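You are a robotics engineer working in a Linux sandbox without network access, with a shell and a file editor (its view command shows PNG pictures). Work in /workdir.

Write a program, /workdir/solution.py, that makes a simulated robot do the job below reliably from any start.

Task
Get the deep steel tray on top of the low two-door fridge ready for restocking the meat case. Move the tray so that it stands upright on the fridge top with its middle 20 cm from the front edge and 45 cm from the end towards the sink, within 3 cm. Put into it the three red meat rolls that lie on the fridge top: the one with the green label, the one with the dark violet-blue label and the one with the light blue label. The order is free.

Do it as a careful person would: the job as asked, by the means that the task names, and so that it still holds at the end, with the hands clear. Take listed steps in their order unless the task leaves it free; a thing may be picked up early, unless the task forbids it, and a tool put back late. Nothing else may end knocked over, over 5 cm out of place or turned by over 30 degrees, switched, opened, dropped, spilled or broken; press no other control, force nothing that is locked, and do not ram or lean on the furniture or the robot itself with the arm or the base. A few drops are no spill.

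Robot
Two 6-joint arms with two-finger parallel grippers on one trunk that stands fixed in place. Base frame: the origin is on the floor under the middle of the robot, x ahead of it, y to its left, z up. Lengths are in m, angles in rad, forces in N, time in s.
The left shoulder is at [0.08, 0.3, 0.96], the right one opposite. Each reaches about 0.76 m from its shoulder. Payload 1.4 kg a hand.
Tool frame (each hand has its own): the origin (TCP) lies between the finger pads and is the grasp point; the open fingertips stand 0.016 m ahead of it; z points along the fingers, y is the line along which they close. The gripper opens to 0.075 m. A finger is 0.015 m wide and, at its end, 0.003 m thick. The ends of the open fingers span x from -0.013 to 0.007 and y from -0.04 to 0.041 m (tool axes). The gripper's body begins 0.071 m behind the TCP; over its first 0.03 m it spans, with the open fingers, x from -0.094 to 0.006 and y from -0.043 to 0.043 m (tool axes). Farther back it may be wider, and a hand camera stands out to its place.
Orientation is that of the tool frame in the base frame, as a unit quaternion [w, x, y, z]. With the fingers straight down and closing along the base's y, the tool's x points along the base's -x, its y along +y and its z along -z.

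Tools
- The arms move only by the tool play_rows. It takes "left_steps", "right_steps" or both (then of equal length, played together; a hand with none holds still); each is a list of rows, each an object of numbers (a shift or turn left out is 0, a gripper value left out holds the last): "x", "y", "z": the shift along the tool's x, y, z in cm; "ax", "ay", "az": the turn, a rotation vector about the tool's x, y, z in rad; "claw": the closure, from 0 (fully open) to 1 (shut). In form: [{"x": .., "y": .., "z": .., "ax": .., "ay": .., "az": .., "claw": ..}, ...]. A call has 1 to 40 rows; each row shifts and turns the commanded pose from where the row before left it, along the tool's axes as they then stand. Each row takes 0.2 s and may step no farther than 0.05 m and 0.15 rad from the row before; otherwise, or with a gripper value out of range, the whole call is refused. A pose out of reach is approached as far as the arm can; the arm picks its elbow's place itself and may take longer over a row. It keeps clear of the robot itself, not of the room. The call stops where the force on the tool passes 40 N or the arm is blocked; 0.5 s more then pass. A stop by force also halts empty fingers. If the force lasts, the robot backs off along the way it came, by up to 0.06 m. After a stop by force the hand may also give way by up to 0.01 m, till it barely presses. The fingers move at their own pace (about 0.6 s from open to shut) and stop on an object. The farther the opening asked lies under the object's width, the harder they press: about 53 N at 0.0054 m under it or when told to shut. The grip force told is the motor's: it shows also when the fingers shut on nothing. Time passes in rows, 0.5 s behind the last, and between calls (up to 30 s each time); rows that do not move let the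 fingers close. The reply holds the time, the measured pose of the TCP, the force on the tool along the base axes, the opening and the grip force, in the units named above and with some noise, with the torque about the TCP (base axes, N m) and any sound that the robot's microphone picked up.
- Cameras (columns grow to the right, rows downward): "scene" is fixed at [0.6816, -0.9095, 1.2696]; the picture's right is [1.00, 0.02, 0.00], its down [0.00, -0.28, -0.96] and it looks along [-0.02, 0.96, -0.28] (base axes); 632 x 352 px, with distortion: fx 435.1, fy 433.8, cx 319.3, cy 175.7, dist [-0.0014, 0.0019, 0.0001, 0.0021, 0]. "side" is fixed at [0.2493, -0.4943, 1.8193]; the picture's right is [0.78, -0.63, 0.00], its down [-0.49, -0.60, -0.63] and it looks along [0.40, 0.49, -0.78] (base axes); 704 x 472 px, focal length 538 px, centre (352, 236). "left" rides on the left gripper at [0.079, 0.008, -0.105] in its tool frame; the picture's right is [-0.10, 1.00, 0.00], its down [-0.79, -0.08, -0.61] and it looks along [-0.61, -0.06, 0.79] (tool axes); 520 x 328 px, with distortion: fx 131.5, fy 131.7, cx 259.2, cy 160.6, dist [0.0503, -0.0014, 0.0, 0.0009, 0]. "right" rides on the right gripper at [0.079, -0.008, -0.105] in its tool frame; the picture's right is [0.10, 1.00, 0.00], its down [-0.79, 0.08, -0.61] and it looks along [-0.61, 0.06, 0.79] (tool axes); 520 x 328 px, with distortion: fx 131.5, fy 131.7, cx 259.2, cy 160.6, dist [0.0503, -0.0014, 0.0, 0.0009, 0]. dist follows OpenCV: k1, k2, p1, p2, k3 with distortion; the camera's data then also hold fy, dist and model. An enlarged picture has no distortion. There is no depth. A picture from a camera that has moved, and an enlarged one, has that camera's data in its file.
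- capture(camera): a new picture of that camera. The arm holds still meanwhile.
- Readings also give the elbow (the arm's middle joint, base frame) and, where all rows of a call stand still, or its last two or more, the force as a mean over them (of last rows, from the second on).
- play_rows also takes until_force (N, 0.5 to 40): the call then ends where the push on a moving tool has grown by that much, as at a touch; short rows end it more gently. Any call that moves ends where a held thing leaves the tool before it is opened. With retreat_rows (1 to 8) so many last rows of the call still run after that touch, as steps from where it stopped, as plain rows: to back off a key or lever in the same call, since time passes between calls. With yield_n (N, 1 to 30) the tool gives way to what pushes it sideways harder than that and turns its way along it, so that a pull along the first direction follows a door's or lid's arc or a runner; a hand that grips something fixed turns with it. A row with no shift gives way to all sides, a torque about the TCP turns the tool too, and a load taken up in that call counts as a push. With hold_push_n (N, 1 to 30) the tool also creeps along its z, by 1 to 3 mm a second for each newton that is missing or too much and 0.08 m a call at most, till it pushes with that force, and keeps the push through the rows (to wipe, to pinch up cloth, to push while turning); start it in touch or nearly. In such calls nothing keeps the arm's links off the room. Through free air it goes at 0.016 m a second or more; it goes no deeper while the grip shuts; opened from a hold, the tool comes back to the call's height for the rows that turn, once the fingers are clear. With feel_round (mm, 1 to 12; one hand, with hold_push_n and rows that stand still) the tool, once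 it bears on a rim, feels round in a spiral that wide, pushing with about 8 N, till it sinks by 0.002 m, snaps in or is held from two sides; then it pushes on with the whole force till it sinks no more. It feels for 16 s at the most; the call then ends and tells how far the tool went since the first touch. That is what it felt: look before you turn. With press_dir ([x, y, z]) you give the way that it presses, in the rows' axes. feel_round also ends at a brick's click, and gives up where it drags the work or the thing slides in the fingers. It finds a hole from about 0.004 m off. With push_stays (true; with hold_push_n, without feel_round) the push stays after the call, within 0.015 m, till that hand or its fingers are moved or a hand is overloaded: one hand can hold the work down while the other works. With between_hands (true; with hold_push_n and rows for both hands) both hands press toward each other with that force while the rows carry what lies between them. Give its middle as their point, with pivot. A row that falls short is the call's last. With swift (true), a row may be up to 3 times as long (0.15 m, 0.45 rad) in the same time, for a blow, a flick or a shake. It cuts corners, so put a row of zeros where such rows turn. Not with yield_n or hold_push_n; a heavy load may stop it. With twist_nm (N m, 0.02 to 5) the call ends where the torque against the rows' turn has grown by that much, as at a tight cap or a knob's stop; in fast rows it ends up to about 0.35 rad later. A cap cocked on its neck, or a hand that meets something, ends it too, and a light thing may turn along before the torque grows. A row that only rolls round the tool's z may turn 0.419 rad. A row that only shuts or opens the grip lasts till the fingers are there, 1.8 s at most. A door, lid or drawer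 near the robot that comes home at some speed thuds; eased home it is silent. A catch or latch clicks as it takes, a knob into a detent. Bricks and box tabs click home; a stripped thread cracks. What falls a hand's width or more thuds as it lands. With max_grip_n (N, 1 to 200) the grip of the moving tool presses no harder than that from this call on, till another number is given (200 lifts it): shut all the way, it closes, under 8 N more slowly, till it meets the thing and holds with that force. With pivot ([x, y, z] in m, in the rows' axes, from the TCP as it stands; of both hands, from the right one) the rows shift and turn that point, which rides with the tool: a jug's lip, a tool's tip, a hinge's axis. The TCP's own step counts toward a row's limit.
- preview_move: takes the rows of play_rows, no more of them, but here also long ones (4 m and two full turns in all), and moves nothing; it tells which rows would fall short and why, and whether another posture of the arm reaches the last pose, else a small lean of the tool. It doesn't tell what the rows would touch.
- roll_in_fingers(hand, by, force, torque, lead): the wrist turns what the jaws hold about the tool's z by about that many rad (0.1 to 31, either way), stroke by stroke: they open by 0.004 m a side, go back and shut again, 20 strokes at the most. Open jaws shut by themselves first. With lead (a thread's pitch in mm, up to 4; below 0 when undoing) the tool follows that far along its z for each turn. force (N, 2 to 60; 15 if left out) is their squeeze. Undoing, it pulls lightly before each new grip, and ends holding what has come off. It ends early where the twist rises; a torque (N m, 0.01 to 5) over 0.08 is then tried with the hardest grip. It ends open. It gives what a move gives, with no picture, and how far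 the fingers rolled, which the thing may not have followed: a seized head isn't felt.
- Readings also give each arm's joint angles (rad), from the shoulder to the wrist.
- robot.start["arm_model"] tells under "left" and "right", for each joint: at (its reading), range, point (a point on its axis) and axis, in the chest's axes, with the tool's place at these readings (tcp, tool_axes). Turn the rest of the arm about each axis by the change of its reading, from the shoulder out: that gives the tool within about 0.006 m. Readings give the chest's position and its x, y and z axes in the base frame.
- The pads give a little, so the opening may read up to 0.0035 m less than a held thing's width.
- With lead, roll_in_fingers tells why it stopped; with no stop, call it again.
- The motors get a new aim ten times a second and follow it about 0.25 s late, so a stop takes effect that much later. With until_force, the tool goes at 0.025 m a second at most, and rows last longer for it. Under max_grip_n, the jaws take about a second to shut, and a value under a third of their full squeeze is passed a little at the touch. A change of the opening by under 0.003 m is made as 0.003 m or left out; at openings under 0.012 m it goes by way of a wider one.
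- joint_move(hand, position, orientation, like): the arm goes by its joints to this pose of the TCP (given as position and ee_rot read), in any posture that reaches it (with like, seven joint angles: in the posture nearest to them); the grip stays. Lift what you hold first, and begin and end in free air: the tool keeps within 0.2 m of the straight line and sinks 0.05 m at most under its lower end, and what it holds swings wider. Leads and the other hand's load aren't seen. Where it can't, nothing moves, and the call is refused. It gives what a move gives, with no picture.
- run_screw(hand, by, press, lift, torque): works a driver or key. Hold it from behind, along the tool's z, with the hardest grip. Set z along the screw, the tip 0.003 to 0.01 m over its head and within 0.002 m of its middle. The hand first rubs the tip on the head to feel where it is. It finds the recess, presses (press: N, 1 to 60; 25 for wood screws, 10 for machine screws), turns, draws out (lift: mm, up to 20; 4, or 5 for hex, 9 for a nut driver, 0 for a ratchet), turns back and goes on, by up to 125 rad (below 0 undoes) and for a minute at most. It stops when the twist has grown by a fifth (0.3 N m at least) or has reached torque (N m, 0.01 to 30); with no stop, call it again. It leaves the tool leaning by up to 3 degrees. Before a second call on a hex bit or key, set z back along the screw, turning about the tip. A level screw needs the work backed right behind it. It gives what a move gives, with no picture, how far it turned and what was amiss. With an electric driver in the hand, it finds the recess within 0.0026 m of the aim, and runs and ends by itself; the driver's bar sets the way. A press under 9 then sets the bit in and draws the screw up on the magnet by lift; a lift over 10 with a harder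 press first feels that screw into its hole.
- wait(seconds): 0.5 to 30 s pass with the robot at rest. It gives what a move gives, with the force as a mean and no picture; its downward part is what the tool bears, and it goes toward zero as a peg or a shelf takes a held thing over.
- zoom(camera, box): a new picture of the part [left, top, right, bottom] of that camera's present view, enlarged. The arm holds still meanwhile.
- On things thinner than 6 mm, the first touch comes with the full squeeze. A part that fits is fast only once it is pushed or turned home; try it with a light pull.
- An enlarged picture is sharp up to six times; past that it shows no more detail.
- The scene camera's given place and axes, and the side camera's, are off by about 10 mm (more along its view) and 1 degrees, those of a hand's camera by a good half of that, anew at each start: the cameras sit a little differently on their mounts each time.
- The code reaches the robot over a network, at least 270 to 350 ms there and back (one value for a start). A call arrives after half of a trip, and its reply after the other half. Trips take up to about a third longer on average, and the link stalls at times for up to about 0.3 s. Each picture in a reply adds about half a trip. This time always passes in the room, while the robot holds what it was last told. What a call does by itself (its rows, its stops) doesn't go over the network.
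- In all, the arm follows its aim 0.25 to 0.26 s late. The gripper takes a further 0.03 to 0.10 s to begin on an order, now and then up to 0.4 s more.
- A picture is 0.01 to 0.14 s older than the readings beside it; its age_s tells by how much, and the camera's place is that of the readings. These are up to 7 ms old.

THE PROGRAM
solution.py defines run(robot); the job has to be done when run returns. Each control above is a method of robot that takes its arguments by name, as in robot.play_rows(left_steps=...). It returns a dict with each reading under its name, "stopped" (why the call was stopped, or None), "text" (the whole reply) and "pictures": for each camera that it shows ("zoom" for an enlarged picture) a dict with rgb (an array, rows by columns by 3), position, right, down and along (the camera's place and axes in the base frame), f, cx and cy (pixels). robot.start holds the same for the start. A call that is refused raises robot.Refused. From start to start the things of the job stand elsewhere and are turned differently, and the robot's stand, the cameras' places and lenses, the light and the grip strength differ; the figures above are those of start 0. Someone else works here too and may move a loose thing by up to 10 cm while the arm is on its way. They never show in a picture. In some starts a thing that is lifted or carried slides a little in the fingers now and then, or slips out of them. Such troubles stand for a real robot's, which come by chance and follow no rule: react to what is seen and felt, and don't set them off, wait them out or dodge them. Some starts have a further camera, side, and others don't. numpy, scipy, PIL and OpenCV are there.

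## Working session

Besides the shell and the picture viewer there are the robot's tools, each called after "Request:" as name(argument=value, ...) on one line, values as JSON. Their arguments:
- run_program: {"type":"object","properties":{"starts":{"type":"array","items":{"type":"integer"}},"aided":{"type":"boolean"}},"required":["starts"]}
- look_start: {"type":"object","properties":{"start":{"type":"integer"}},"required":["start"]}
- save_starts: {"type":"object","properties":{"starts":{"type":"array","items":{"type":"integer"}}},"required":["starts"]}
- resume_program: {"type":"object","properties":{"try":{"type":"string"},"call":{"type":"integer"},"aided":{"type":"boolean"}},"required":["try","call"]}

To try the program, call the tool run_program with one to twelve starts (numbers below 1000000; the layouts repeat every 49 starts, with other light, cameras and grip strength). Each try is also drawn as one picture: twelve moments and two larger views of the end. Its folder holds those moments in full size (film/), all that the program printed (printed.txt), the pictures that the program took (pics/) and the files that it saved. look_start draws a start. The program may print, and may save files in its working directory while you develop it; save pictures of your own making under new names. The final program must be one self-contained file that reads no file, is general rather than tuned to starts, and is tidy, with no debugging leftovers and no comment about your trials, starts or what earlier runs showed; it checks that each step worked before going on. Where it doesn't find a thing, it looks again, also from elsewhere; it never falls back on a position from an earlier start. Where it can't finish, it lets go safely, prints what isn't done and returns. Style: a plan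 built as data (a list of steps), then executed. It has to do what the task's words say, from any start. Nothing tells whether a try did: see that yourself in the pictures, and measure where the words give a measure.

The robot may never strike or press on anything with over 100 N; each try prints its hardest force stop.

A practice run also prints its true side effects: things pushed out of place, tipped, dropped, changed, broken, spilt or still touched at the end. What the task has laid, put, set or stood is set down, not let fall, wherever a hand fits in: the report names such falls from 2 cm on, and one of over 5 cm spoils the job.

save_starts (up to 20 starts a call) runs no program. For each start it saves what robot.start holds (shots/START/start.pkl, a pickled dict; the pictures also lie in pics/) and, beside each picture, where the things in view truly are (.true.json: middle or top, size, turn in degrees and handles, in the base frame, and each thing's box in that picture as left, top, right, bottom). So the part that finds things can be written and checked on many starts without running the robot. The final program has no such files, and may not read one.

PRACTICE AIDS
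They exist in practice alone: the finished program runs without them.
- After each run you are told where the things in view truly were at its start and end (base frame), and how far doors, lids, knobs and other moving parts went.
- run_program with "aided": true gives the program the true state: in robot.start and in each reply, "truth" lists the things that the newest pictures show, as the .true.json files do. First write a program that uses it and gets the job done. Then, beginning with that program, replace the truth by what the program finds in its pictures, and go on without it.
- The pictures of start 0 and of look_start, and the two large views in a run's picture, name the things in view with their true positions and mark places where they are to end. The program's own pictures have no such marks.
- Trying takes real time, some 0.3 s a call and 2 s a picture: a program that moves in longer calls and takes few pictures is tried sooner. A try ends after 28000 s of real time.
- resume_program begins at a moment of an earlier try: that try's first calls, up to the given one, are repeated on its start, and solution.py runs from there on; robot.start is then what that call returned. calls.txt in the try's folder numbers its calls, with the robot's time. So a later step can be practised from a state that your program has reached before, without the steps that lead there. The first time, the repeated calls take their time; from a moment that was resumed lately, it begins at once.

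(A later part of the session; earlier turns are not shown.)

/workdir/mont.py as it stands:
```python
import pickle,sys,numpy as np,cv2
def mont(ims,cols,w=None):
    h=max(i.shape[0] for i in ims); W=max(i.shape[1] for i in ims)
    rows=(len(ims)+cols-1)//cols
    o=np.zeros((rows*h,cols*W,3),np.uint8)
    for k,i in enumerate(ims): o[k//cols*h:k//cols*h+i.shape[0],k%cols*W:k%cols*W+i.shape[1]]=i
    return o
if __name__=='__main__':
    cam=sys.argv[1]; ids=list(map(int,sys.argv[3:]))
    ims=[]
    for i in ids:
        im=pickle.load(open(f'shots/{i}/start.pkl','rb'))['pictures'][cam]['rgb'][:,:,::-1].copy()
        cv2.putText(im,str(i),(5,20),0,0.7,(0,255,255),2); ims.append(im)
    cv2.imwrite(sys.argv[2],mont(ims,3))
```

```bash
cd /workdir; ls runs/004_start0 runs/004_start0/*/; cut -c1-400 runs/004_start0/printed.txt | head -60; cat runs/004_start0/calls.txt | cut -c1-200
```

```text
runs/004_start0:
calls.txt
film
film.png
pics
printed.txt
solution.py

runs/004_start0/film/:
00_0s.png
01_0s.png
02_6s.png
03_6s.png
04_6s.png
05_11s.png
06_11s.png
07_16s.png
08_16s.png
09_16s.png
10_17s.png
11_17s.png

runs/004_start0/pics/:
000_left.json
000_left.png
000_right.json
000_right.png
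000_scene.json
000_scene.png
000_side.json
000_side.png
015_right.json
015_right.png
016_zoom.json
016_zoom.png
017_zoom.json
017_zoom.png
018_zoom.json
018_zoom.png
019_zoom.json
019_zoom.png
020_zoom.json
020_zoom.png
022_zoom.json
022_zoom.png
['Refused', 'start']
dict_keys(['stopped', 'text', 'clock', 'left_position', 'left_ee_rot', 'left_contact_force', 'left_moment', 'left_grip_width', 'left_grip_force', 'left_joint angles', 'left_elbow', 'right_position', 'right_ee_rot', 'right_contact_force', 'right_moment', 'right_grip_width', 'right_grip_force', 'right_joint angles', 'right_elbow', 'chest position', 'chest axes', 'truth', 'pictures', 'arm_model'])
up 1.5 [0.3028, -0.298, 1.0299] [-0.006, -0.005, 1.0, 0.002] [-5.6, -0.1, -4.4] 0.0751 None []
clock: 1.5
left_position: [0.3046, 0.2978, 1.0344]
left_ee_rot: [0.004, 0.004, 1.0, -0.003]
left_contact_force: [-3.5, -0.7, -2.5]
left_moment: [-0.01, -0.03, 0.02]
left_grip_width: 0.0751
left_grip_force: 0.0
left_joint angles: [0.005, 0.075, 0.0, 1.529, 1.529, 1.564, -0.003]
left_elbow: [0.0998, 0.3001, 1.223]
left hand out of reach, approached as far as the arm can: row 4 (row 4: joint 4 at its end (1 is at the shoulder); short by 0.01 m and 0.0 rad)
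right_position: [0.3028, -0.298, 1.0299]
right_ee_rot: [-0.006, -0.005, 1.0, 0.002]
right_contact_force: [-5.6, -0.1, -4.4]
right_moment: [-0.02, -0.07, 0.01]
right_grip_width: 0.0751
right_grip_force: 0.1
right_joint angles: [0.005, 0.082, 0.0, 1.543, 1.527, 1.566, -0.005]
right_elbow: [0.102, -0.3, 1.2229]
right hand out of reach, approached as far as the arm can: row 4 (row 4: joint 4 at its end (1 is at the shoulder); short by 0.014 m and 0.0 rad)
left joints allow a turn about the tool's z of: [2.094, -2.094]
right joints allow a turn about the tool's z of: [1.92, -1.92]
chest position: [-0.0001, 0.0001, 0.9599]
chest axes: [[1.0, 0.0, 0.0], [0.0, 1.0, 0.0], [0.0, 0.0, 1.0]]
dict_keys(['stopped', 'text', 'clock', 'left_position', 'left_ee_rot', 'left_contact_force', 'left_moment', 'left_grip_width', 'left_grip_force', 'left_joint angles', 'left_elbow', 'left hand out of reach, approached as far as the arm can', 'right_position', 'right_ee_rot', 'right_contact_force', 'right_moment', 'right_grip_width', 'right_grip_force', 'right_joint angles', 'right_elbow', 'right ha
still 2.5 [0.3029, -0.298, 1.03] [-0.005, -0.005, 1.0, 0.002] [-3.3, 0.5, -2.8] 0.0751 None []
still 3.6 [0.303, -0.2981, 1.0301] [-0.005, -0.005, 1.0, 0.002] [-3.3, 0.1, -2.8] 0.0751 None []
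still 4.7 [0.303, -0.2981, 1.0301] [-0.005, -0.005, 1.0, 0.002] [-3.1, 0.4, -2.6] 0.0751 None []
1cm 5.7 [0.3125, -0.298, 1.0304] [-0.005, -0.005, 1.0, 0.002] [-4.8, 0.7, -3.9] 0.0751 None []
3mm 6.8 [0.3161, -0.2984, 1.03] [-0.005, -0.005, 1.0, 0.002] [-3.5, 0.5, -3.9] 0.0751 None []
3mm 7.8 [0.3182, -0.2981, 1.0299] [-0.005, -0.005, 1.0, 0.002] [-5.4, 0.4, -3.5] 0.0751 None []
-3mm 8.9 [0.3182, -0.2985, 1.0297] [-0.005, -0.004, 1.0, 0.003] [1.1, 0.1, 0.9] 0.0751 None []
-3mm 10.0 [0.317, -0.2983, 1.0295] [-0.006, -0.004, 1.0, 0.002] [4.0, 0.5, 1.5] 0.0751 None []
-1cm 11.1 [0.3065, -0.2985, 1.0302] [-0.006, -0.004, 1.0, 0.002] [3.0, 0.3, 0.9] 0.0751 None []
{'stopped': None, 'text': 'right hand would fall short: row 1 (row 1: joint 4 at its end (1 is at the shoulder); short by 0.37 m and 0.0 rad; no clear posture reaches the last pose from here)', 'right hand would fall short': 'row 1 (row 1: joint 4 at its end (1 is at the shoulder); short by 0.37 m and 0.0 rad; no clear posture reaches the last pose from here)', 'truth': [{'name': 'steel pan', 'cen
tilt 13.5 [0.3054, -0.2985, 1.0321] [0.29, -0.004, 0.957, 0.002] [2.1, 2.3, 3.1] 0.0751 None []
taken dict_keys(['stopped', 'text', 'taken', 'truth', 'pictures'])
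2.10 times; it has an f, cx and cy of its own
{'position': array([ 0.6816, -0.9095,  1.2696]), 'right': array([0.9999, 0.0163, 0.    ]), 'down': array([ 0.0046, -0.2808, -0.9598]), 'along': array([-0.0157,  0.9596, -0.2808]), 'f': 915.6, 'cx': 357.4, 'cy': -2.8, 'age_s': 0.028, 'rgb': (351, 632, 3)}
{'position': array([ 0.6816, -0.9095,  1.2696]), 'right': array([0.9999, 0.0163, 0.    ]), 'down': array([ 0.0046, -0.2808, -0.9598]), 'along': array([-0.0157,  0.9596, -0.2808]), 'f': 2176.4, 'cx': 87.9, 'cy': -172.2, 'age_s': 0.024, 'rgb': (351, 632, 3)}
{'position': array([ 0.181 , -0.308 ,  1.0759]), 'right': array([-0.0913,  0.9943, -0.0539]), 'down': array([0.3152, 0.0802, 0.9456]), 'along': array([ 0.9446,  0.0693, -0.3208]), 'f': 202.5, 'cx': 259.3, 'cy': 150.4, 'age_s': 0.025, 'rgb': (327, 520, 3)}
{'position': array([ 0.6816, -0.9095,  1.2696]), 'right': array([0.9999, 0.0163, 0.    ]), 'down': array([ 0.0046, -0.2808, -0.9598]), 'along': array([-0.0157,  0.9596, -0.2808]), 'f': 431.4, 'cx': 320.0, 'cy': 175.2, 'age_s': 0.052, 'rgb': (351, 632, 3)}
{'position': array([ 0.6816, -0.9095,  1.2696]), 'right': array([0.9999, 0.0163, 0.    ]), 'down': array([ 0.0046, -0.2808, -0.9598]), 'along': array([-0.0157,  0.9596, -0.2808]), 'f': 1691.2, 'cx': 352.4, 'cy': 178.3, 'age_s': 0.024, 'rgb': (351, 632, 3)}
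{'position': array([ 0.6816, -0.9095,  1.2696]), 'right': array([0.9999, 0.0163, 0.    ]), 'down': array([ 0.0046, -0.2808, -0.9598]), 'along': array([-0.0157,  0.9596, -0.2808]), 'f': 800.1, 'cx': 499.1, 'cy': 269.1, 'age_s': 0.023, 'rgb': (351, 632, 3)}
[{'name': 'steel pan', 'centre': [0.627, 0.284, 0.92], 'size': [0.325, 0.265, 0.1], 'yaw': -90.0, 'tilt': 0, 'foot_top_z': [0.87, 0.97]}, {'name': 'bench fridge top', 'top': [0.698, 0.13, 0.87], 'size': [0.888, 0.684], 'yaw': -90.0}, {'name': 'one-pound lean beef roll', 'centre': [0.56, -0.253, 0.901], 'size': [0.166, 0.063, 0.062], 'yaw': -55.0, 'tilt': 0, 'foot_top_z': [0.87, 0.931]}, {'name': '
1 1.5 s play_rows
2 2.5 s play_rows
3 3.6 s play_rows
4 4.7 s play_rows
5 5.7 s play_rows
6 6.8 s play_rows
7 7.8 s play_rows
8 8.9 s play_rows
9 10.0 s play_rows
10 11.1 s play_rows
11 11.5 s preview_move
12 13.5 s play_rows
13 13.9 s capture
14 14.4 s zoom
15 14.9 s zoom
16 15.4 s zoom
17 15.9 s zoom
18 16.5 s zoom
19 17.0 s zoom
```

```bash
cd /workdir; cat > dev/m.py <<'E'
import sys,cv2,numpy as np
sys.path.insert(0,'/workdir')
from mont import mont
cols=int(sys.argv[2]); sc=float(sys.argv[3])
ims=[cv2.imread(f) for f in sys.argv[4:]]
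ims=[cv2.resize(i,None,fx=sc,fy=sc,interpolation=cv2.INTER_AREA if sc<1 else cv2.INTER_CUBIC) if sc!=1 else i for i in ims]
cv2.imwrite(sys.argv[1],mont(ims,cols))
E
P=runs/004_start0/pics; python3 dev/m.py /tmp/m.png 2 1 $P/015_right.png $P/016_zoom.png $P/017_zoom.png $P/018_zoom.png $P/020_zoom.png $P/022_zoom.png
```

```text
(no output)
```

View /tmp/m.png

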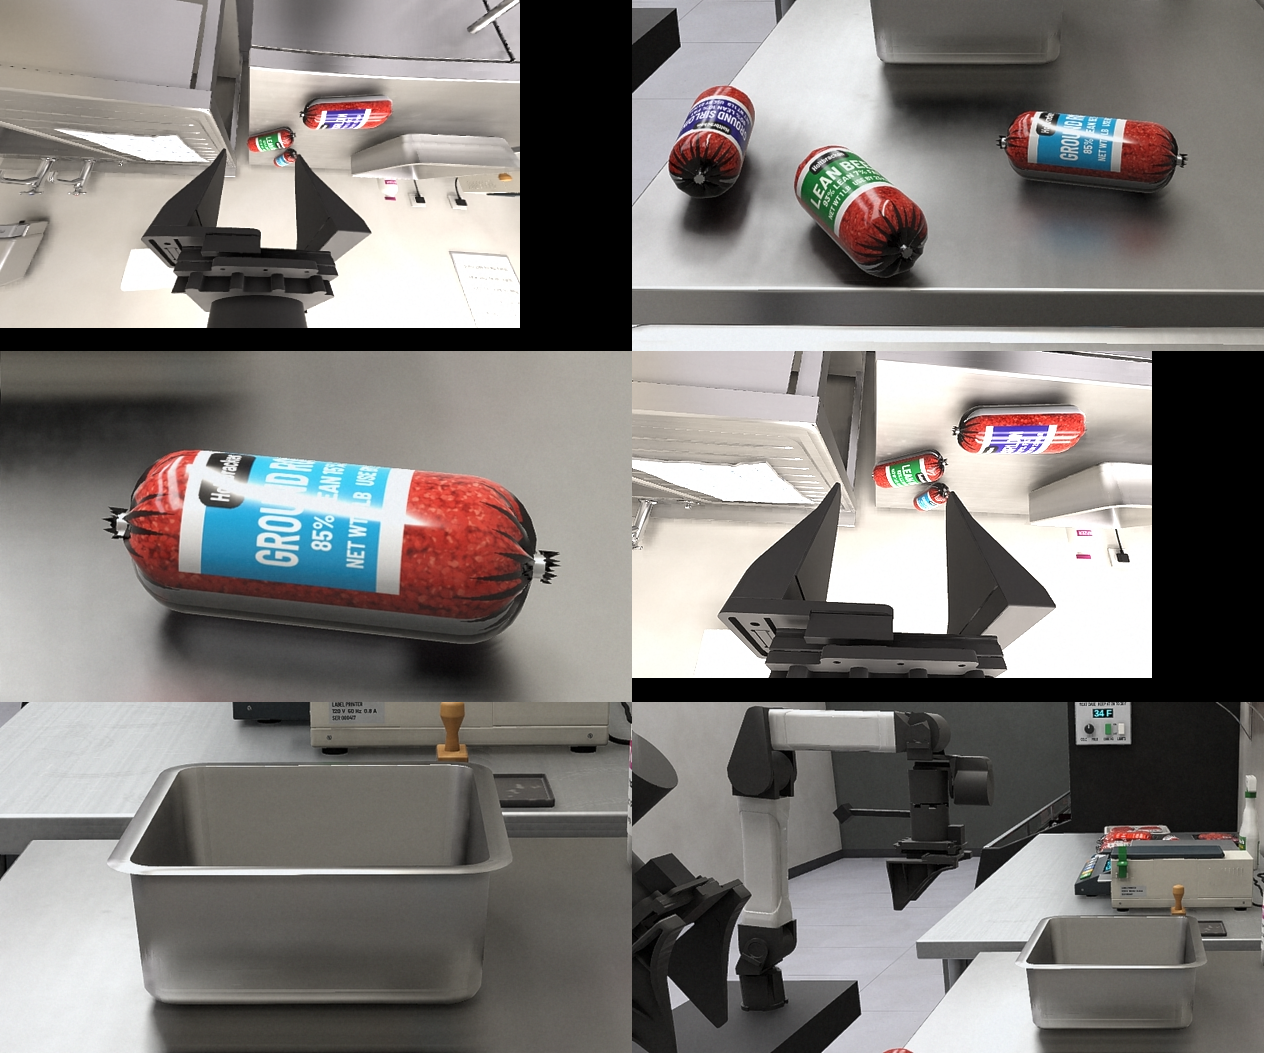

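```bash
cd /workdir; cat > dev/kin.py <<'E'
import numpy as np
from scipy.spatial.transform import Rotation

UP = np.array([0.0, 0.0, 1.0])


def unit(v):
    return v / np.linalg.norm(v, axis=-1, keepdims=True)


def wrap(a, period=2 * np.pi):
    return (a + period / 2) % period - period / 2


def heading(a):
    a = np.asarray(a, float)
    return np.stack([np.cos(a), np.sin(a), np.zeros_like(a)], -1)


def turn(axis, angle):
    v = np.asarray(axis, float) * np.asarray(angle, float)[..., None]
    return Rotation.from_rotvec(v.reshape(-1, 3)).as_matrix().reshape(v.shape + (3,))


def dot(a, b):
    return (a * b).sum(-1)


def apply(R, v):
    return (R @ np.asarray(v, float)[..., None])[..., 0]


class Kinematics:
    """Closed-form kinematics of one arm. Angles: yaw, three pitches, wrist swing, wrist roll."""

    def __init__(self, model, chest):
        used = [i for i, (lo, hi) in enumerate(model["range"]) if hi > lo]
        point = np.array(model["point"])[used] + chest
        axis = np.array(model["axis"])[used]
        tcp, R = np.array(model["tcp"]) + chest, np.array(model["tool_axes"]).T
        along = np.linalg.lstsq(np.stack([axis[4], -axis[5]], 1), point[5] - point[4], rcond=None)[0]
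        wrist = point[4] + along[0] * axis[4]
        self.base = np.array([point[0][0], point[0][1], point[1][2]])
        self.lead = np.linalg.norm(point[1] - self.base)
        self.links = np.linalg.norm([point[2] - point[1], point[3] - point[2], wrist - point[3]], axis=1)
        self.tool = R.T @ (tcp - wrist)
        self.low, self.high = np.full(6, -9.0), np.full(6, 9.0)
        now = self.inverse(tcp, R)[0]
        side = heading(now[0] + np.pi / 2)
        sign = np.sign(dot(axis, np.array([UP, side, side, side, np.cross(point[3] - wrist, side) * -1, R[:, 2]])))
        ends = now[:, None] + sign[:, None] * (np.array(model["range"])[used] - np.array(model["at"])[used, None])
        self.low, self.high = ends.min(1), ends.max(1)
        self.low[2] = max(self.low[2], 0.0)

    def inverse(self, p, R):
        """Joint angles for tool poses, the spare reach (m) and the spare joint travel (rad)."""
        w = p - apply(R, self.tool) - self.base
        yaw = np.arctan2(w[..., 1], w[..., 0])
        out, side, z = heading(yaw), heading(yaw + np.pi / 2), R[..., 2]
        swing = np.arcsin(np.clip(dot(z, side), -1, 1))
        pitch = np.arctan2(dot(z, out), z[..., 2]) % (2 * np.pi)
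        normal = np.cos(pitch)[..., None] * out - np.sin(pitch)[..., None] * UP
        roll = np.arctan2(-dot(R[..., 1], normal), dot(R[..., 0], normal))
        a, b, c = self.links
        r = dot(w, out) - self.lead - c * np.sin(pitch)
        h = w[..., 2] - c * np.cos(pitch)
        d = np.hypot(r, h)
        elbow = np.arccos(np.clip((d * d - a * a - b * b) / (2 * a * b), -1, 1))
        shoulder = np.arctan2(r, h) - np.arctan2(b * np.sin(elbow), a + b * np.cos(elbow))
        q = np.stack([yaw, shoulder, elbow, pitch - shoulder - elbow, swing, roll], -1)
        travel = np.minimum(q - self.low, self.high - q)
        travel[..., 2] = self.high[2] - elbow
        return q, a + b - d, travel.min(-1)

    def forward(self, q):
        """Tool position, tool axes and the places of elbow, wrist hinge and wrist centre."""
        out, side = heading(q[..., 0]), heading(q[..., 0] + np.pi / 2)
        at, joints = self.base + self.lead * out, []
        for k, length in enumerate(self.links):
            pitch = q[..., 1:k + 2].sum(-1)[..., None]
            link = np.sin(pitch) * out + np.cos(pitch) * UP
            at = at + length * link
            joints.append(at)
        normal = np.cross(side, link)
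        z = np.cos(q[..., 4:5]) * link + np.sin(q[..., 4:5]) * side
        x = np.cos(q[..., 5:6]) * normal + np.sin(q[..., 5:6]) * np.cross(z, normal)
        R = np.stack([x, np.cross(z, x), z], -1)
        return at + apply(R, self.tool), R, np.stack(joints, -2)
E
cat > /tmp/t.py <<'E'
import sys,pickle; sys.path.insert(0,'/workdir/dev')
from kin import *
np.set_printoptions(precision=4,suppress=True,linewidth=150)
for i in (0,9,12):
  s=pickle.load(open(f'/workdir/shots/{i}/start.pkl','rb'))
  for h in ('left','right'):
    K=Kinematics(s['arm_model'][h],np.array(s['chest position']))
    w,x,y,z=s[h+'_ee_rot'];R=Rotation.from_quat([x,y,z,w]).as_matrix();p=np.array(s[h+'_position'])
    q,a,b=K.inverse(p,R);P,RR,J=K.forward(q)
    print(h,K.base,K.lead,K.links,K.tool,'\n',K.low,K.high,'\n',q,s[h+'_joint angles'],a,b,np.abs(P-p).max(),np.abs(RR-R).max())
E
python3 /tmp/t.py
```

```text
left [0.0599 0.3001 0.9599] 0.020000249998437525 [0.264  0.2522 0.074 ] [ 0.044  -0.0001  0.1664] 
 [-3.0192 -1.5359  0.     -1.296  -1.5358 -2.0593] [2.5833 2.0595 2.8145 1.7758 1.5359 2.0597] 
 [-0.005   0.1347  1.8239  1.173  -0.006   0.0029] [0.005, 0.136, 0.0, 2.063, 0.934, 1.566, -0.003] 0.20007197701303897 0.6028476325317813 1.1102230246251565e-16 2.7929047963226594e-16
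right [ 0.0599 -0.2999  0.9599] 0.020000249998437525 [0.264  0.2522 0.0741] [ 0.044  -0.      0.1662] 
 [-2.5831 -1.5357  0.     -1.2959 -1.536  -2.0596] [3.0194 2.0596 2.8142 1.7759 1.5358 2.0594] 
 [ 0.0045  0.139   1.8265  1.1862  0.004  -0.0055] [0.005, 0.14, 0.0, 2.066, 0.946, 1.566, -0.005] 0.20058746119885612 0.5897556590402413 2.220446049250313e-16 1.700029006457271e-16
left [0.0599 0.3001 0.9601] 0.020000249998437525 [0.264  0.2522 0.074 ] [0.0441 0.     0.1663] 
 [-3.0195 -1.5356  0.     -1.2958 -1.5359 -2.0596] [2.583  2.0597 2.8141 1.776  1.5359 2.0594] 
 [0.0041 0.0845 1.2875 1.7715 0.006  0.0061] [-0.003, 0.086, 0.0, 1.525, 1.532, 1.578, -0.005] 0.10327800713977736 0.004503904102157286 5.551115123125783e-17 5.551115123125783e-16
right [ 0.0599 -0.2999  0.9601] 0.019961212388028962 [0.264  0.2522 0.0741] [0.044  0.     0.1663] 
 [-2.5831 -1.5354  0.     -1.2953 -1.5359 -2.0596] [3.0194 2.06   2.8132 1.7765 1.5359 2.0594] 
 [-0.6333  0.0258  1.3413  1.7684  0.0019 -0.6253] [-0.632, 0.024, 0.0, 1.585, 1.527, 1.569, -0.627] 0.11172561757159405 0.008085063037641893 2.7755575615628914e-17 2.220446049250313e-16
left [0.0602 0.3    0.9601] 0.02004195599236764 [0.264  0.2522 0.074 ] [0.0439 0.     0.1663] 
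 [-3.0193 -1.536   0.     -1.2956 -1.5358 -2.0595] [2.5832 2.0594 2.8141 1.7761 1.536  2.0595] 
 [0.6323 0.0236 1.3435 1.7698 0.0065 0.6283] [-0.632, 0.023, 0.0, 1.585, 1.529, 1.578, -0.628] 0.11208299509057085 0.006321021295751406 2.220446049250313e-16 2.5760643618255585e-16
right [ 0.0602 -0.3     0.9601] 0.020014494747557343 [0.264  0.2522 0.0739] [ 0.044  -0.      0.1663] 
 [-2.5829 -1.5358  0.     -1.2958 -1.536  -2.0594] [3.0196 2.0596 2.8142 1.776  1.5358 2.0595] 
 [-0.2696  0.1272  1.8354  1.1692 -0.0055 -0.2817] [-0.269, 0.126, 0.0, 2.077, 0.929, 1.578, -0.281] 0.2023836094297382 0.6068398617471815 0.0 2.220446049250313e-16
```

```bash
cd /workdir; cat > dev/mot0.py <<'E'
def hold_axes(yaw, pitch, bank):
    u, n = heading(yaw), heading(np.asarray(yaw) + np.pi / 2)
    pitch, bank = np.asarray(pitch, float)[..., None], np.asarray(bank, float)[..., None]
    down = np.sin(bank) * n - np.cos(bank) * UP
    z = np.cos(pitch) * down + np.sin(pitch) * u
    x = np.sin(pitch) * down - np.cos(pitch) * u
    return np.stack([x, np.cross(z, x), z], -1)

class Arm:
    def __init__(s, robot, h):
        s.robot, s.h, s.r = robot, h, robot.start
        s.K = Kinematics(robot.start['arm_model'][h], np.array(robot.start['chest position'])) if 'arm_model' in robot.start else None
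    def pose(s):
        w,x,y,z = s.r[s.h+'_ee_rot']
        return np.array(s.r[s.h+'_position']), Rotation.from_quat([x,y,z,w]).as_matrix()
    def play(s, rows, **k):
        for i in range(0,len(rows),40):
            s.r = s.robot.play_rows(**{s.h+'_steps': rows[i:i+40]}, **k)
            for l in s.r['text'].split('\n'):
                if not l.startswith(('left_','right_','chest','clock')) and 'joints allow' not in l: print('   !',l)
            if s.r['stopped']: print('   stopped',s.r['stopped']); break
        return s.r
    def follow(s, poses, step=0.03, rot=0.12, **k):
        p,R = s.pose(); rows=[]
        for P,Q in poses:
            rv = Rotation.from_matrix(R.T@Q).as_rotvec()
            n = int(max(1,np.ceil(max(np.linalg.norm(P-p)/step, np.linalg.norm(rv)/rot))))
            d=(P-p)/n
            for i in range(n):
                t=R.T@d*100
                rows.append(dict(zip(('x','y','z','ax','ay','az'),map(float,[*t,*(rv/n)]))))
                R=R@Rotation.from_rotvec(rv/n).as_matrix()
            p=P
        return s.play(rows,**k)
    def swing(s,P,Q,**k):
        q0=s.K.inverse(*s.pose())[0]; q1,sp,tr=s.K.inverse(P,Q)
        if sp<0 or tr<0: print('   infeasible',sp,tr,q1)
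        n=int(np.abs(q1-q0).max()/0.07)+1
        ps,Rs,_=s.K.forward(q0+(q1-q0)*np.linspace(0,1,n+1)[1:,None])
        return s.follow(list(zip(ps,Rs)),step=0.045,rot=0.14,**k)
    def line(s,P,Q=None,**k):
        return s.follow([(np.array(P,float),s.pose()[1] if Q is None else Q)],**k)
    def claw(s,c,**k): return s.play([{'claw':c}],**k)
    def say(s,tag,P=None,Q=None):
        p,R=s.pose(); r=s.r; h=s.h
        e='' if P is None else f' err {np.round((p-P)*1000,1)} {np.degrees(Rotation.from_matrix(R@Q.T).as_rotvec()).round(1)}'
        print(f"{tag} t={r['clock']} p={p}{e} F={r[h+'_contact_force']} w={r[h+'_grip_width']} g={r[h+'_grip_force']}")
def truth(robot,show=True):
    r=robot.capture(camera='side'); T={}
    for t in r['truth']:
        n=t['name']
        k='tray' if 'pan' in n else 'green' if 'lean' in n else 'violet' if 'sirloin' in n else 'blue' if 'round' in n else 'top' if 'top' in n else None
        if k: T[k]=t
    if show: print('     ',' '.join(f"{k}:{t['centre']},{t['yaw']},{t['tilt']}" for k,t in T.items() if k!='top'))
    return T
D=np.radians
E
cat > dev/e1.py <<'E'
def run(robot):
    np.set_printoptions(precision=4,suppress=True)
    R=Arm(robot,'right');L=Arm(robot,'left')
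    T=truth(robot)
    for a in (R,L): a.line(a.pose()[0]+[0,0,0.13])
    c=np.array(T['violet']['centre']); yaw=D(T['violet']['yaw'])
    Q=hold_axes(yaw,D(10),0)
    P=c+[0,0,0.1]; R.swing(P,Q); R.say('hover',P,Q); R.line(P,Q); R.say('hover',P,Q)
    print(R.r['right_joint angles'],R.K.inverse(*R.pose()))
    robot.capture(camera='right')
    P=c+[0,0,0.055]; R.line(P,Q); R.say('low',P,Q);robot.capture(camera='right')
    P=c; R.line(P,Q,step=0.015); R.say('at',P,Q);robot.capture(camera='right'); truth(robot)
    R.claw(1,max_grip_n=30); R.say('shut',P,Q);truth(robot)
    P=c+[0,0,0.08]; R.line(P,Q); R.say('lift',P,Q);robot.capture(camera='right');truth(robot)
    c2=np.array([0.52,-0.05,0.901]);Q=hold_axes(D(100),D(10),D(-15))
    P=c2+[0,0,0.08]; R.swing(P,Q); R.say('over',P,Q);truth(robot)
    P=c2; R.line(P,Q,step=0.015); R.say('down',P,Q);truth(robot)
    R.claw(0); R.say('open',P,Q);truth(robot)
    P=c2-Q[:,2]*0.08; R.line(P,Q); R.say('up',P,Q);truth(robot)
    robot.wait(seconds=3);T=truth(robot)
    # nudge from the side
    c=np.array(T['violet']['centre']);yaw=D(T['violet']['yaw']);n=heading(yaw-np.pi/2)
    R.claw(1);P=c-n*0.05+[0,0,0.08];R.swing(P,Q);P=c-n*0.05+[0,0,0.01];R.line(P,Q);R.say('beside',P,Q);truth(robot)
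    P=P+n*0.04;R.line(P,Q,step=0.01);R.say('pushed',P,Q);truth(robot);robot.wait(seconds=3);truth(robot)
    P=P-n*0.04;R.line(P,Q,step=0.02);R.say('back',P,Q);truth(robot);robot.wait(seconds=3);truth(robot)
    robot.capture(camera='right')
    for k in range(8):
        R.line(R.pose()[0]-[0,0,0.006]);R.say('press')
    R.play([{}]*3);R.say('still')
    R.line(R.pose()[0]+[0,0,0.03]);R.say('up3')
    R.line(R.pose()[0]+[0,0,0.1]);R.say('up10')
    # tray
    c=np.array(T['tray']['centre']);Q=hold_axes(D(90),0,D(-10));g=c+[-0.125,0,0.04]
    P=g-Q[:,2]*0.05;L.r=R.r;L.swing(P,Q);L.line(P,Q);L.say('hover',P,Q);robot.capture(camera='left')
    P=g;L.line(P,Q,step=0.015);L.say('at',P,Q);L.claw(1);L.say('shut',P,Q);robot.capture(camera='left');truth(robot)
    P=g+[-0.12,0,0];L.line(P,Q,step=0.015);L.say('pulled',P,Q);truth(robot)
    P=P+[0,-0.08,0];L.line(P,Q,step=0.015);L.say('side',P,Q);truth(robot)
    P=P+[0.06,0,0];L.line(P,Q,step=0.015);L.say('push',P,Q);truth(robot)
    L.claw(0);truth(robot);L.line(P+[0,0,0.06]);truth(robot)
E
cat dev/kin.py dev/mot0.py dev/e1.py > solution.py
```

```text
(no output)
```

Request:
run_program(starts=[0], aided=true)

```text
start 0: the program ran to its end; ended at 93 s after 67 calls; force stops 0; side effects: none; picture: runs/005_start0/film.png
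truly, at the start (base frame, m): steel pan middle [0.627, 0.284, 0.92], turned -90.0 degrees; bench fridge top top [0.698, 0.13, 0.87], turned -90.0 degrees; one-pound lean beef roll middle [0.56, -0.253, 0.901], turned -55.0 degrees; one-pound ground sirloin roll middle [0.404, -0.126, 0.901], turned 99.0 degrees; one-pound ground round roll middle [0.753, -0.152, 0.901], turned -13.0 degrees; left bench fridge door middle [0.37, 0.353, 0.546], turned to 0.0 degrees (shut 0.0, open 105.0); right bench fridge door middle [0.37, -0.093, 0.546], turned to 0.0 degrees (shut 0.0, open 105.0)
truly, at the end (base frame, m): steel pan middle [0.551, 0.202, 0.92], turned -90.0 degrees; bench fridge top top [0.698, 0.13, 0.87], turned -90.0 degrees; one-pound lean beef roll middle [0.56, -0.253, 0.901], turned -55.0 degrees; one-pound ground sirloin roll middle [0.531, -0.054, 0.901], turned 97.0 degrees; one-pound ground round roll middle [0.753, -0.152, 0.901], turned -13.0 degrees
truly, parts that move: left bench fridge door turns from 0 (shut) to 105 (open) degrees: 0 at the start, 0 to 0 on the way, 0 at the end; right bench fridge door turns from 0 (shut) to 105 (open) degrees: 0 at the start, 0 to 0 on the way, 0 at the end
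ay:[0.627, 0.284, 0.92],-90.0,0 green:[0.56, -0.253, 0.901],-55.0,0 violet:[0.531, -0.054, 0.901],97.0,26 blue:[0.753, -0.152, 0.901],-13.0,0
press t=57.3 p=[ 0.4793 -0.0643  0.8997] F=[7.0, 3.5, 1.4] w=0.0 g=29.9
press t=58.3 p=[ 0.4785 -0.0643  0.8952] F=[4.0, 1.9, 2.0] w=0.0 g=30.1
press t=59.4 p=[ 0.4799 -0.0634  0.8925] F=[2.2, 0.3, 0.5] w=0.0 g=30.4
press t=60.5 p=[ 0.4788 -0.0633  0.8876] F=[1.1, -0.2, 1.1] w=0.0 g=30.4
press t=61.5 p=[ 0.4797 -0.0629  0.8844] F=[0.1, 0.0, 1.6] w=0.0 g=29.8
press t=62.6 p=[ 0.4804 -0.0629  0.8811] F=[1.6, 1.7, 5.5] w=0.0 g=30.2
press t=63.6 p=[ 0.4802 -0.0625  0.881 ] F=[2.8, 2.5, 6.7] w=0.0 g=30.1
press t=64.7 p=[ 0.4804 -0.063   0.8806] F=[1.4, 1.6, 9.6] w=0.0 g=30.5
still t=66.1 p=[ 0.4804 -0.063   0.8807] F=[2.1, 1.1, 8.6] w=0.0 g=30.1
up3 t=67.4 p=[ 0.4784 -0.0651  0.8884] F=[0.8, 1.2, -1.0] w=0.0 g=30.0
up10 t=69.1 p=[ 0.4786 -0.0638  0.9853] F=[-7.2, -4.5, -5.1] w=0.0 g=30.1
hover t=75.4 p=[0.4935 0.2831 1.0103] err [ 0.2 -0.9  1.1] [ 0.  -0.2  0. ] F=[-5.9, -0.7, -2.7] w=0.0751 g=0.1
at t=77.6 p=[0.5047 0.2839 0.9645] err [ 2.7 -0.1  4.5] [ 0.  -0.9  0. ] F=[1.4, -0.4, 3.0] w=0.0751 g=0.1
shut t=79.0 p=[0.5048 0.2837 0.9613] err [ 2.8 -0.3  1.3] [ 0.2 -0.6 -0.8] F=[-1.4, 0.5, 1.3] w=0.0154 g=53.1
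      tray:[0.627, 0.284, 0.92],-90.0,0 green:[0.56, -0.253, 0.901],-55.0,0 violet:[0.531, -0.054, 0.901],97.0,26 blue:[0.753, -0.152, 0.901],-13.0,0
pulled t=82.7 p=[0.4026 0.2833 0.9599] err [20.6 -0.7 -0.1] [-0.2 -3.6  1.9] F=[7.6, -0.2, 0.5] w=0.0151 g=53.0
      tray:[0.526, 0.291, 0.92],-86.0,0 green:[0.56, -0.253, 0.901],-55.0,0 violet:[0.531, -0.054, 0.901],97.0,26 blue:[0.753, -0.152, 0.901],-13.0,0
side t=85.4 p=[0.3792 0.2224 0.957 ] err [-2.8 18.4 -3. ] [2.5 1.1 5.8] F=[-0.8, 3.9, -1.0] w=0.0151 g=53.0
      tray:[0.502, 0.241, 0.92],-83.0,0 green:[0.56, -0.253, 0.901],-55.0,0 violet:[0.531, -0.054, 0.901],97.0,26 blue:[0.753, -0.152, 0.901],-13.0,0
push t=87.9 p=[0.4244 0.1997 0.9593] err [-17.6  -4.3  -0.7] [ 0.8  2.6 -1.3] F=[-9.0, 4.3, -2.3] w=0.0154 g=52.9
      tray:[0.551, 0.202, 0.922],-90.0,1 green:[0.56, -0.253, 0.901],-55.0,0 violet:[0.531, -0.054, 0.901],97.0,26 blue:[0.753, -0.152, 0.901],-13.0,0
      tray:[0.551, 0.202, 0.92],-90.0,0 green:[0.56, -0.253, 0.901],-55.0,0 violet:[0.531, -0.054, 0.901],97.0,26 blue:[0.753, -0.152, 0.901],-13.0,0
      tray:[0.551, 0.202, 0.92],-90.0,0 green:[0.56, -0.253, 0.901],-55.0,0 violet:[0.531, -0.054, 0.901],97.0,26 blue:[0.753, -0.152, 0.901],-13.0,0
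```

```bash
cd /workdir; d=$(ls -d runs/* | tail -1); echo $d; cut -c1-250 $d/printed.txt; ls $d/pics | grep -E '(left|right).png'
```

```text
runs/005_start0
      tray:[0.627, 0.284, 0.92],-90.0,0 green:[0.56, -0.253, 0.901],-55.0,0 violet:[0.404, -0.126, 0.901],99.0,0 blue:[0.753, -0.152, 0.901],-13.0,0
hover t=8.5 p=[ 0.4036 -0.1293  1.0075] err [-0.4 -3.3  6.5] [ 0.  -0.5 -0.5] F=[-7.2, -4.0, -4.8] w=0.0751 g=0.0
hover t=9.6 p=[ 0.4049 -0.1254  1.0036] err [0.9 0.6 2.6] [-0.  -0.6  0.1] F=[-0.4, -0.1, 1.1] w=0.0751 g=0.0
[0.506, 0.464, 0.0, 1.136, 1.473, 1.412, -1.22] (array([ 0.506 ,  0.4625,  0.8983,  1.7113,  0.1584, -1.2185]), np.float64(0.051177362960160566), np.float64(0.06458316132557074))
low t=11.3 p=[ 0.4051 -0.1245  0.9532] err [ 1.1  1.5 -2.8] [-0.2  0.1  0.3] F=[3.7, 2.2, 3.2] w=0.0751 g=0.0
at t=13.6 p=[ 0.4041 -0.1249  0.9057] err [0.1 1.1 4.7] [ 0.4 -0.1  0.1] F=[0.5, -0.1, 1.0] w=0.0751 g=0.0
      tray:[0.627, 0.284, 0.92],-90.0,0 green:[0.56, -0.253, 0.901],-55.0,0 violet:[0.404, -0.126, 0.901],99.0,0 blue:[0.753, -0.152, 0.901],-13.0,0
shut t=16.3 p=[ 0.4041 -0.1247  0.9039] err [0.1 1.3 2.9] [ 0.3 -0.1  0.1] F=[0.1, 0.1, 1.7] w=0.0629 g=27.1
      tray:[0.627, 0.284, 0.92],-90.0,0 green:[0.56, -0.253, 0.901],-55.0,0 violet:[0.403, -0.126, 0.901],99.0,0 blue:[0.753, -0.152, 0.901],-13.0,0
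lift t=18.4 p=[ 0.3998 -0.1274  0.9653] err [ -4.2  -1.4 -15.7] [-0.8  2.3 -0.1] F=[-5.9, -3.7, -7.9] w=0.0629 g=26.6
      tray:[0.627, 0.284, 0.92],-90.0,0 green:[0.56, -0.253, 0.901],-55.0,0 violet:[0.398, -0.129, 0.961],99.0,3 blue:[0.753, -0.152, 0.901],-13.0,0
over t=22.8 p=[ 0.5152 -0.0514  0.9804] err [-4.8 -1.4 -0.6] [-0.1  1.9 -0. ] F=[4.0, 2.6, -3.8] w=0.0629 g=26.1
      tray:[0.627, 0.284, 0.92],-90.0,0 green:[0.56, -0.253, 0.901],-55.0,0 violet:[0.524, -0.05, 0.974],100.0,12 blue:[0.753, -0.152, 0.901],-13.0,0
down t=25.4 p=[ 0.5256 -0.05    0.9033] err [5.6 0.  2.3] [-0.4 -0.6 -0.1] F=[10.8, 7.7, -0.4] w=0.0629 g=26.5
      tray:[0.627, 0.284, 0.92],-90.0,0 green:[0.56, -0.253, 0.901],-55.0,0 violet:[0.525, -0.054, 0.902],99.0,15 blue:[0.753, -0.152, 0.901],-13.0,0
   ! right hand out of reach, approached as far as the arm can: row 1 (row 1: the arm can't take that pose from this posture; short by 0.0 m and 0.052 rad)
open t=27.9 p=[ 0.5253 -0.0514  0.9024] err [ 5.3 -1.4  1.4] [-0.5 -0.2 -0.2] F=[0.4, 0.5, 0.2] w=0.0748 g=0.0
      tray:[0.627, 0.284, 0.92],-90.0,0 green:[0.56, -0.253, 0.901],-55.0,0 violet:[0.519, -0.055, 0.901],99.0,26 blue:[0.753, -0.152, 0.901],-13.0,0
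up t=30.0 p=[ 0.5086 -0.0615  0.9817] err [6.3 5.7 4.6] [-0.8  0.8 -0.3] F=[-1.1, -0.7, -3.2] w=0.0748 g=0.1
      tray:[0.627, 0.284, 0.92],-90.0,0 green:[0.56, -0.253, 0.901],-55.0,0 violet:[0.518, -0.055, 0.901],99.0,26 blue:[0.753, -0.152, 0.901],-13.0,0
      tray:[0.627, 0.284, 0.92],-90.0,0 green:[0.56, -0.253, 0.901],-55.0,0 violet:[0.518, -0.055, 0.901],99.0,26 blue:[0.753, -0.152, 0.901],-13.0,0
beside t=42.4 p=[ 0.4696 -0.0626  0.9164] err [1.  0.2 5.4] [ 0.3 -0.6 -0.1] F=[3.1, 1.8, 2.1] w=0.0 g=29.7
      tray:[0.627, 0.284, 0.92],-90.0,0 green:[0.56, -0.253, 0.901],-55.0,0 violet:[0.518, -0.055, 0.901],99.0,26 blue:[0.753, -0.152, 0.901],-13.0,0
pushed t=44.6 p=[ 0.497  -0.0565  0.9123] err [-11.1   0.1   1.3] [-0.3  1.1 -0.1] F=[-8.6, -4.1, -1.1] w=0.0 g=30.0
      tray:[0.627, 0.284, 0.92],-90.0,0 green:[0.56, -0.253, 0.901],-55.0,0 violet:[0.531, -0.054, 0.901],97.0,26 blue:[0.753, -0.152, 0.901],-13.0,0
      tray:[0.627, 0.284, 0.92],-90.0,0 green:[0.56, -0.253, 0.901],-55.0,0 violet:[0.531, -0.054, 0.901],97.0,26 blue:[0.753, -0.152, 0.901],-13.0,0
back t=50.8 p=[ 0.4796 -0.0647  0.9036] err [11.  -1.9 -7.4] [ 0.1 -0.6 -0.1] F=[9.2, 3.8, 1.3] w=0.0 g=29.9
      tray:[0.627, 0.284, 0.92],-90.0,0 green:[0.56, -0.253, 0.901],-55.0,0 violet:[0.531, -0.054, 0.901],97.0,26 blue:[0.753, -0.152, 0.901],-13.0,0
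      tray:[0.627, 0.284, 0.92],-90.0,0 green:[0.56, -0.253, 0.901],-55.0,0 violet:[0.531, -0.054, 0.901],97.0,26 blue:[0.753, -0.152, 0.901],-13.0,0
press t=57.3 p=[ 0.4793 -0.0643  0.8997] F=[7.0, 3.5, 1.4] w=0.0 g=29.9
press t=58.3 p=[ 0.4785 -0.0643  0.8952] F=[4.0, 1.9, 2.0] w=0.0 g=30.1
press t=59.4 p=[ 0.4799 -0.0634  0.8925] F=[2.2, 0.3, 0.5] w=0.0 g=30.4
press t=60.5 p=[ 0.4788 -0.0633  0.8876] F=[1.1, -0.2, 1.1] w=0.0 g=30.4
press t=61.5 p=[ 0.4797 -0.0629  0.8844] F=[0.1, 0.0, 1.6] w=0.0 g=29.8
press t=62.6 p=[ 0.4804 -0.0629  0.8811] F=[1.6, 1.7, 5.5] w=0.0 g=30.2
press t=63.6 p=[ 0.4802 -0.0625  0.881 ] F=[2.8, 2.5, 6.7] w=0.0 g=30.1
press t=64.7 p=[ 0.4804 -0.063   0.8806] F=[1.4, 1.6, 9.6] w=0.0 g=30.5
still t=66.1 p=[ 0.4804 -0.063   0.8807] F=[2.1, 1.1, 8.6] w=0.0 g=30.1
up3 t=67.4 p=[ 0.4784 -0.0651  0.8884] F=[0.8, 1.2, -1.0] w=0.0 g=30.0
up10 t=69.1 p=[ 0.4786 -0.0638  0.9853] F=[-7.2, -4.5, -5.1] w=0.0 g=30.1
hover t=75.4 p=[0.4935 0.2831 1.0103] err [ 0.2 -0.9  1.1] [ 0.  -0.2  0. ] F=[-5.9, -0.7, -2.7] w=0.0751 g=0.1
at t=77.6 p=[0.5047 0.2839 0.9645] err [ 2.7 -0.1  4.5] [ 0.  -0.9  0. ] F=[1.4, -0.4, 3.0] w=0.0751 g=0.1
shut t=79.0 p=[0.5048 0.2837 0.9613] err [ 2.8 -0.3  1.3] [ 0.2 -0.6 -0.8] F=[-1.4, 0.5, 1.3] w=0.0154 g=53.1
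      tray:[0.627, 0.284, 0.92],-90.0,0 green:[0.56, -0.253, 0.901],-55.0,0 violet:[0.531, -0.054, 0.901],97.0,26 blue:[0.753, -0.152, 0.901],-13.0,0
pulled t=82.7 p=[0.4026 0.2833 0.9599] err [20.6 -0.7 -0.1] [-0.2 -3.6  1.9] F=[7.6, -0.2, 0.5] w=0.0151 g=53.0
      tray:[0.526, 0.291, 0.92],-86.0,0 green:[0.56, -0.253, 0.901],-55.0,0 violet:[0.531, -0.054, 0.901],97.0,26 blue:[0.753, -0.152, 0.901],-13.0,0
side t=85.4 p=[0.3792 0.2224 0.957 ] err [-2.8 18.4 -3. ] [2.5 1.1 5.8] F=[-0.8, 3.9, -1.0] w=0.0151 g=53.0
      tray:[0.502, 0.241, 0.92],-83.0,0 green:[0.56, -0.253, 0.901],-55.0,0 violet:[0.531, -0.054, 0.901],97.0,26 blue:[0.753, -0.152, 0.901],-13.0,0
push t=87.9 p=[0.4244 0.1997 0.9593] err [-17.6  -4.3  -0.7] [ 0.8  2.6 -1.3] F=[-9.0, 4.3, -2.3] w=0.0154 g=52.9
      tray:[0.551, 0.202, 0.922],-90.0,1 green:[0.56, -0.253, 0.901],-55.0,0 violet:[0.531, -0.054, 0.901],97.0,26 blue:[0.753, -0.152, 0.901],-13.0,0
      tray:[0.551, 0.202, 0.92],-90.0,0 green:[0.56, -0.253, 0.901],-55.0,0 violet:[0.531, -0.054, 0.901],97.0,26 blue:[0.753, -0.152, 0.901],-13.0,0
      tray:[0.551, 0.202, 0.92],-90.0,0 green:[0.56, -0.253, 0.901],-55.0,0 violet:[0.531, -0.054, 0.901],97.0,26 blue:[0.753, -0.152, 0.901],-13.0,0
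000_left.png
000_right.png
007_right.png
009_right.png
012_right.png
017_right.png
047_right.png
064_left.png
067_left.png
```

```bash
cd /workdir; P=runs/005_start0/pics; python3 dev/m.py /tmp/m.png 3 1 $P/007_right.png $P/009_right.png $P/012_right.png $P/017_right.png $P/047_right.png $P/064_left.png $P/067_left.png; ls runs/005_start0/film
```

```text
00_0s.png
01_9s.png
02_19s.png
03_25s.png
04_34s.png
05_49s.png
06_55s.png
07_66s.png
08_74s.png
09_79s.png
10_92s.png
11_93s.png
```

View /tmp/m.png

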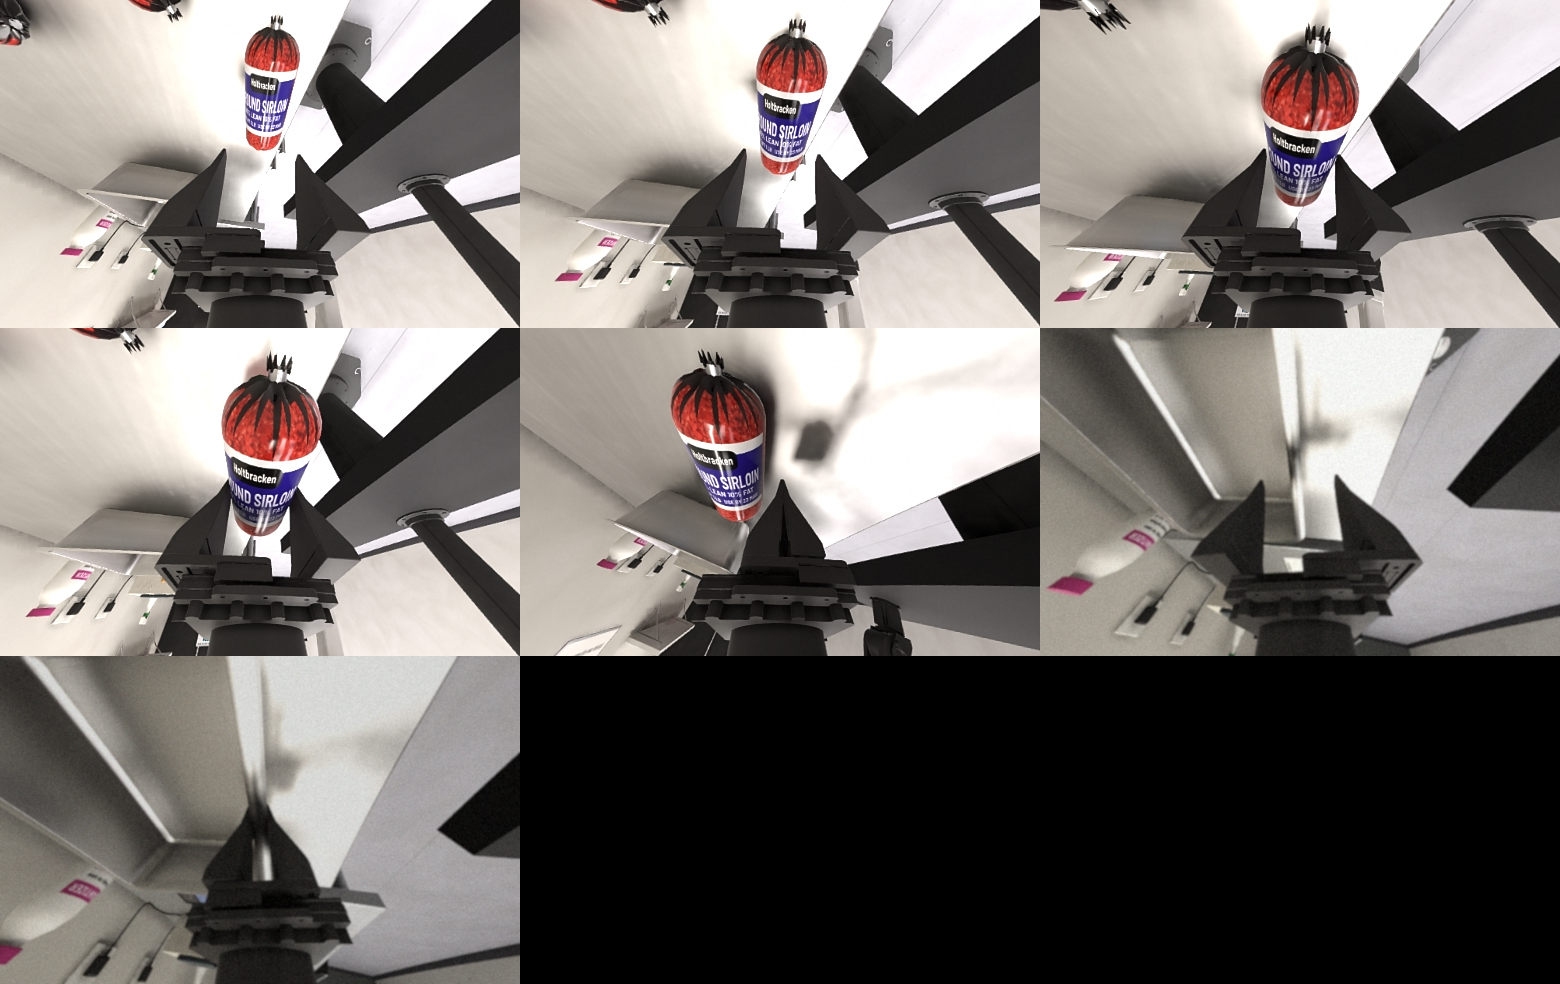

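```bash
cd /workdir; cat > dev/e2.py <<'E'
def proj(p,X):
    d=np.asarray(X)-p['position']; z=d@p['along']
    return np.stack([d@p['right']/z*p['f']+p['cx'],d@p['down']/z*p.get('fy',p['f'])+p['cy']],-1)
def run(robot):
    import cv2
    R=Arm(robot,'right')
    R.line(R.pose()[0]+[0,0,0.13])
    sc=robot.start['pictures']['scene']
    for k,(yaw,P) in enumerate([(0,[0.42,-0.22,1.0]),(90,[0.42,-0.22,1.0])]):
        Q=hold_axes(D(yaw),0,0) ;P=np.array(P,float)
        R.swing(P,Q);R.line(P,Q);R.say('h',P,Q)
        p,M=R.pose()
        for j,(cen,half) in enumerate([(p+[0,0,0.1],62),(p+[0,0,0.035],40)]):
            c=proj(sc,cen); half*=1.4
            z=robot.zoom(camera='scene',box=[int(max(0,c[0]-half*1.8)),int(c[1]-half),int(c[0]+half*1.8),int(c[1]+half)])['pictures']['zoom']
            im=cv2.resize(np.uint8(255*(z['rgb'][:,:,::-1]/255)**0.6),None,fx=1.5,fy=1.5)
            for a in np.arange(-0.14,0.141,0.02):
                for b in np.arange(-0.24,0.021,0.02):
                    X=p+M@([a,0,b] if yaw==0 else [-0.03,a,b]); u=proj(z,X)*1.5
                    cv2.circle(im,(int(u[0]),int(u[1])),3 if abs(a)<1e-6 or abs(b)<1e-6 else 1,(0,0,255),-1)
            cv2.imwrite(f'g{k}{j}.png',im)
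E
cat dev/kin.py dev/mot0.py dev/e2.py > solution.py
```

```text
(no output)
```

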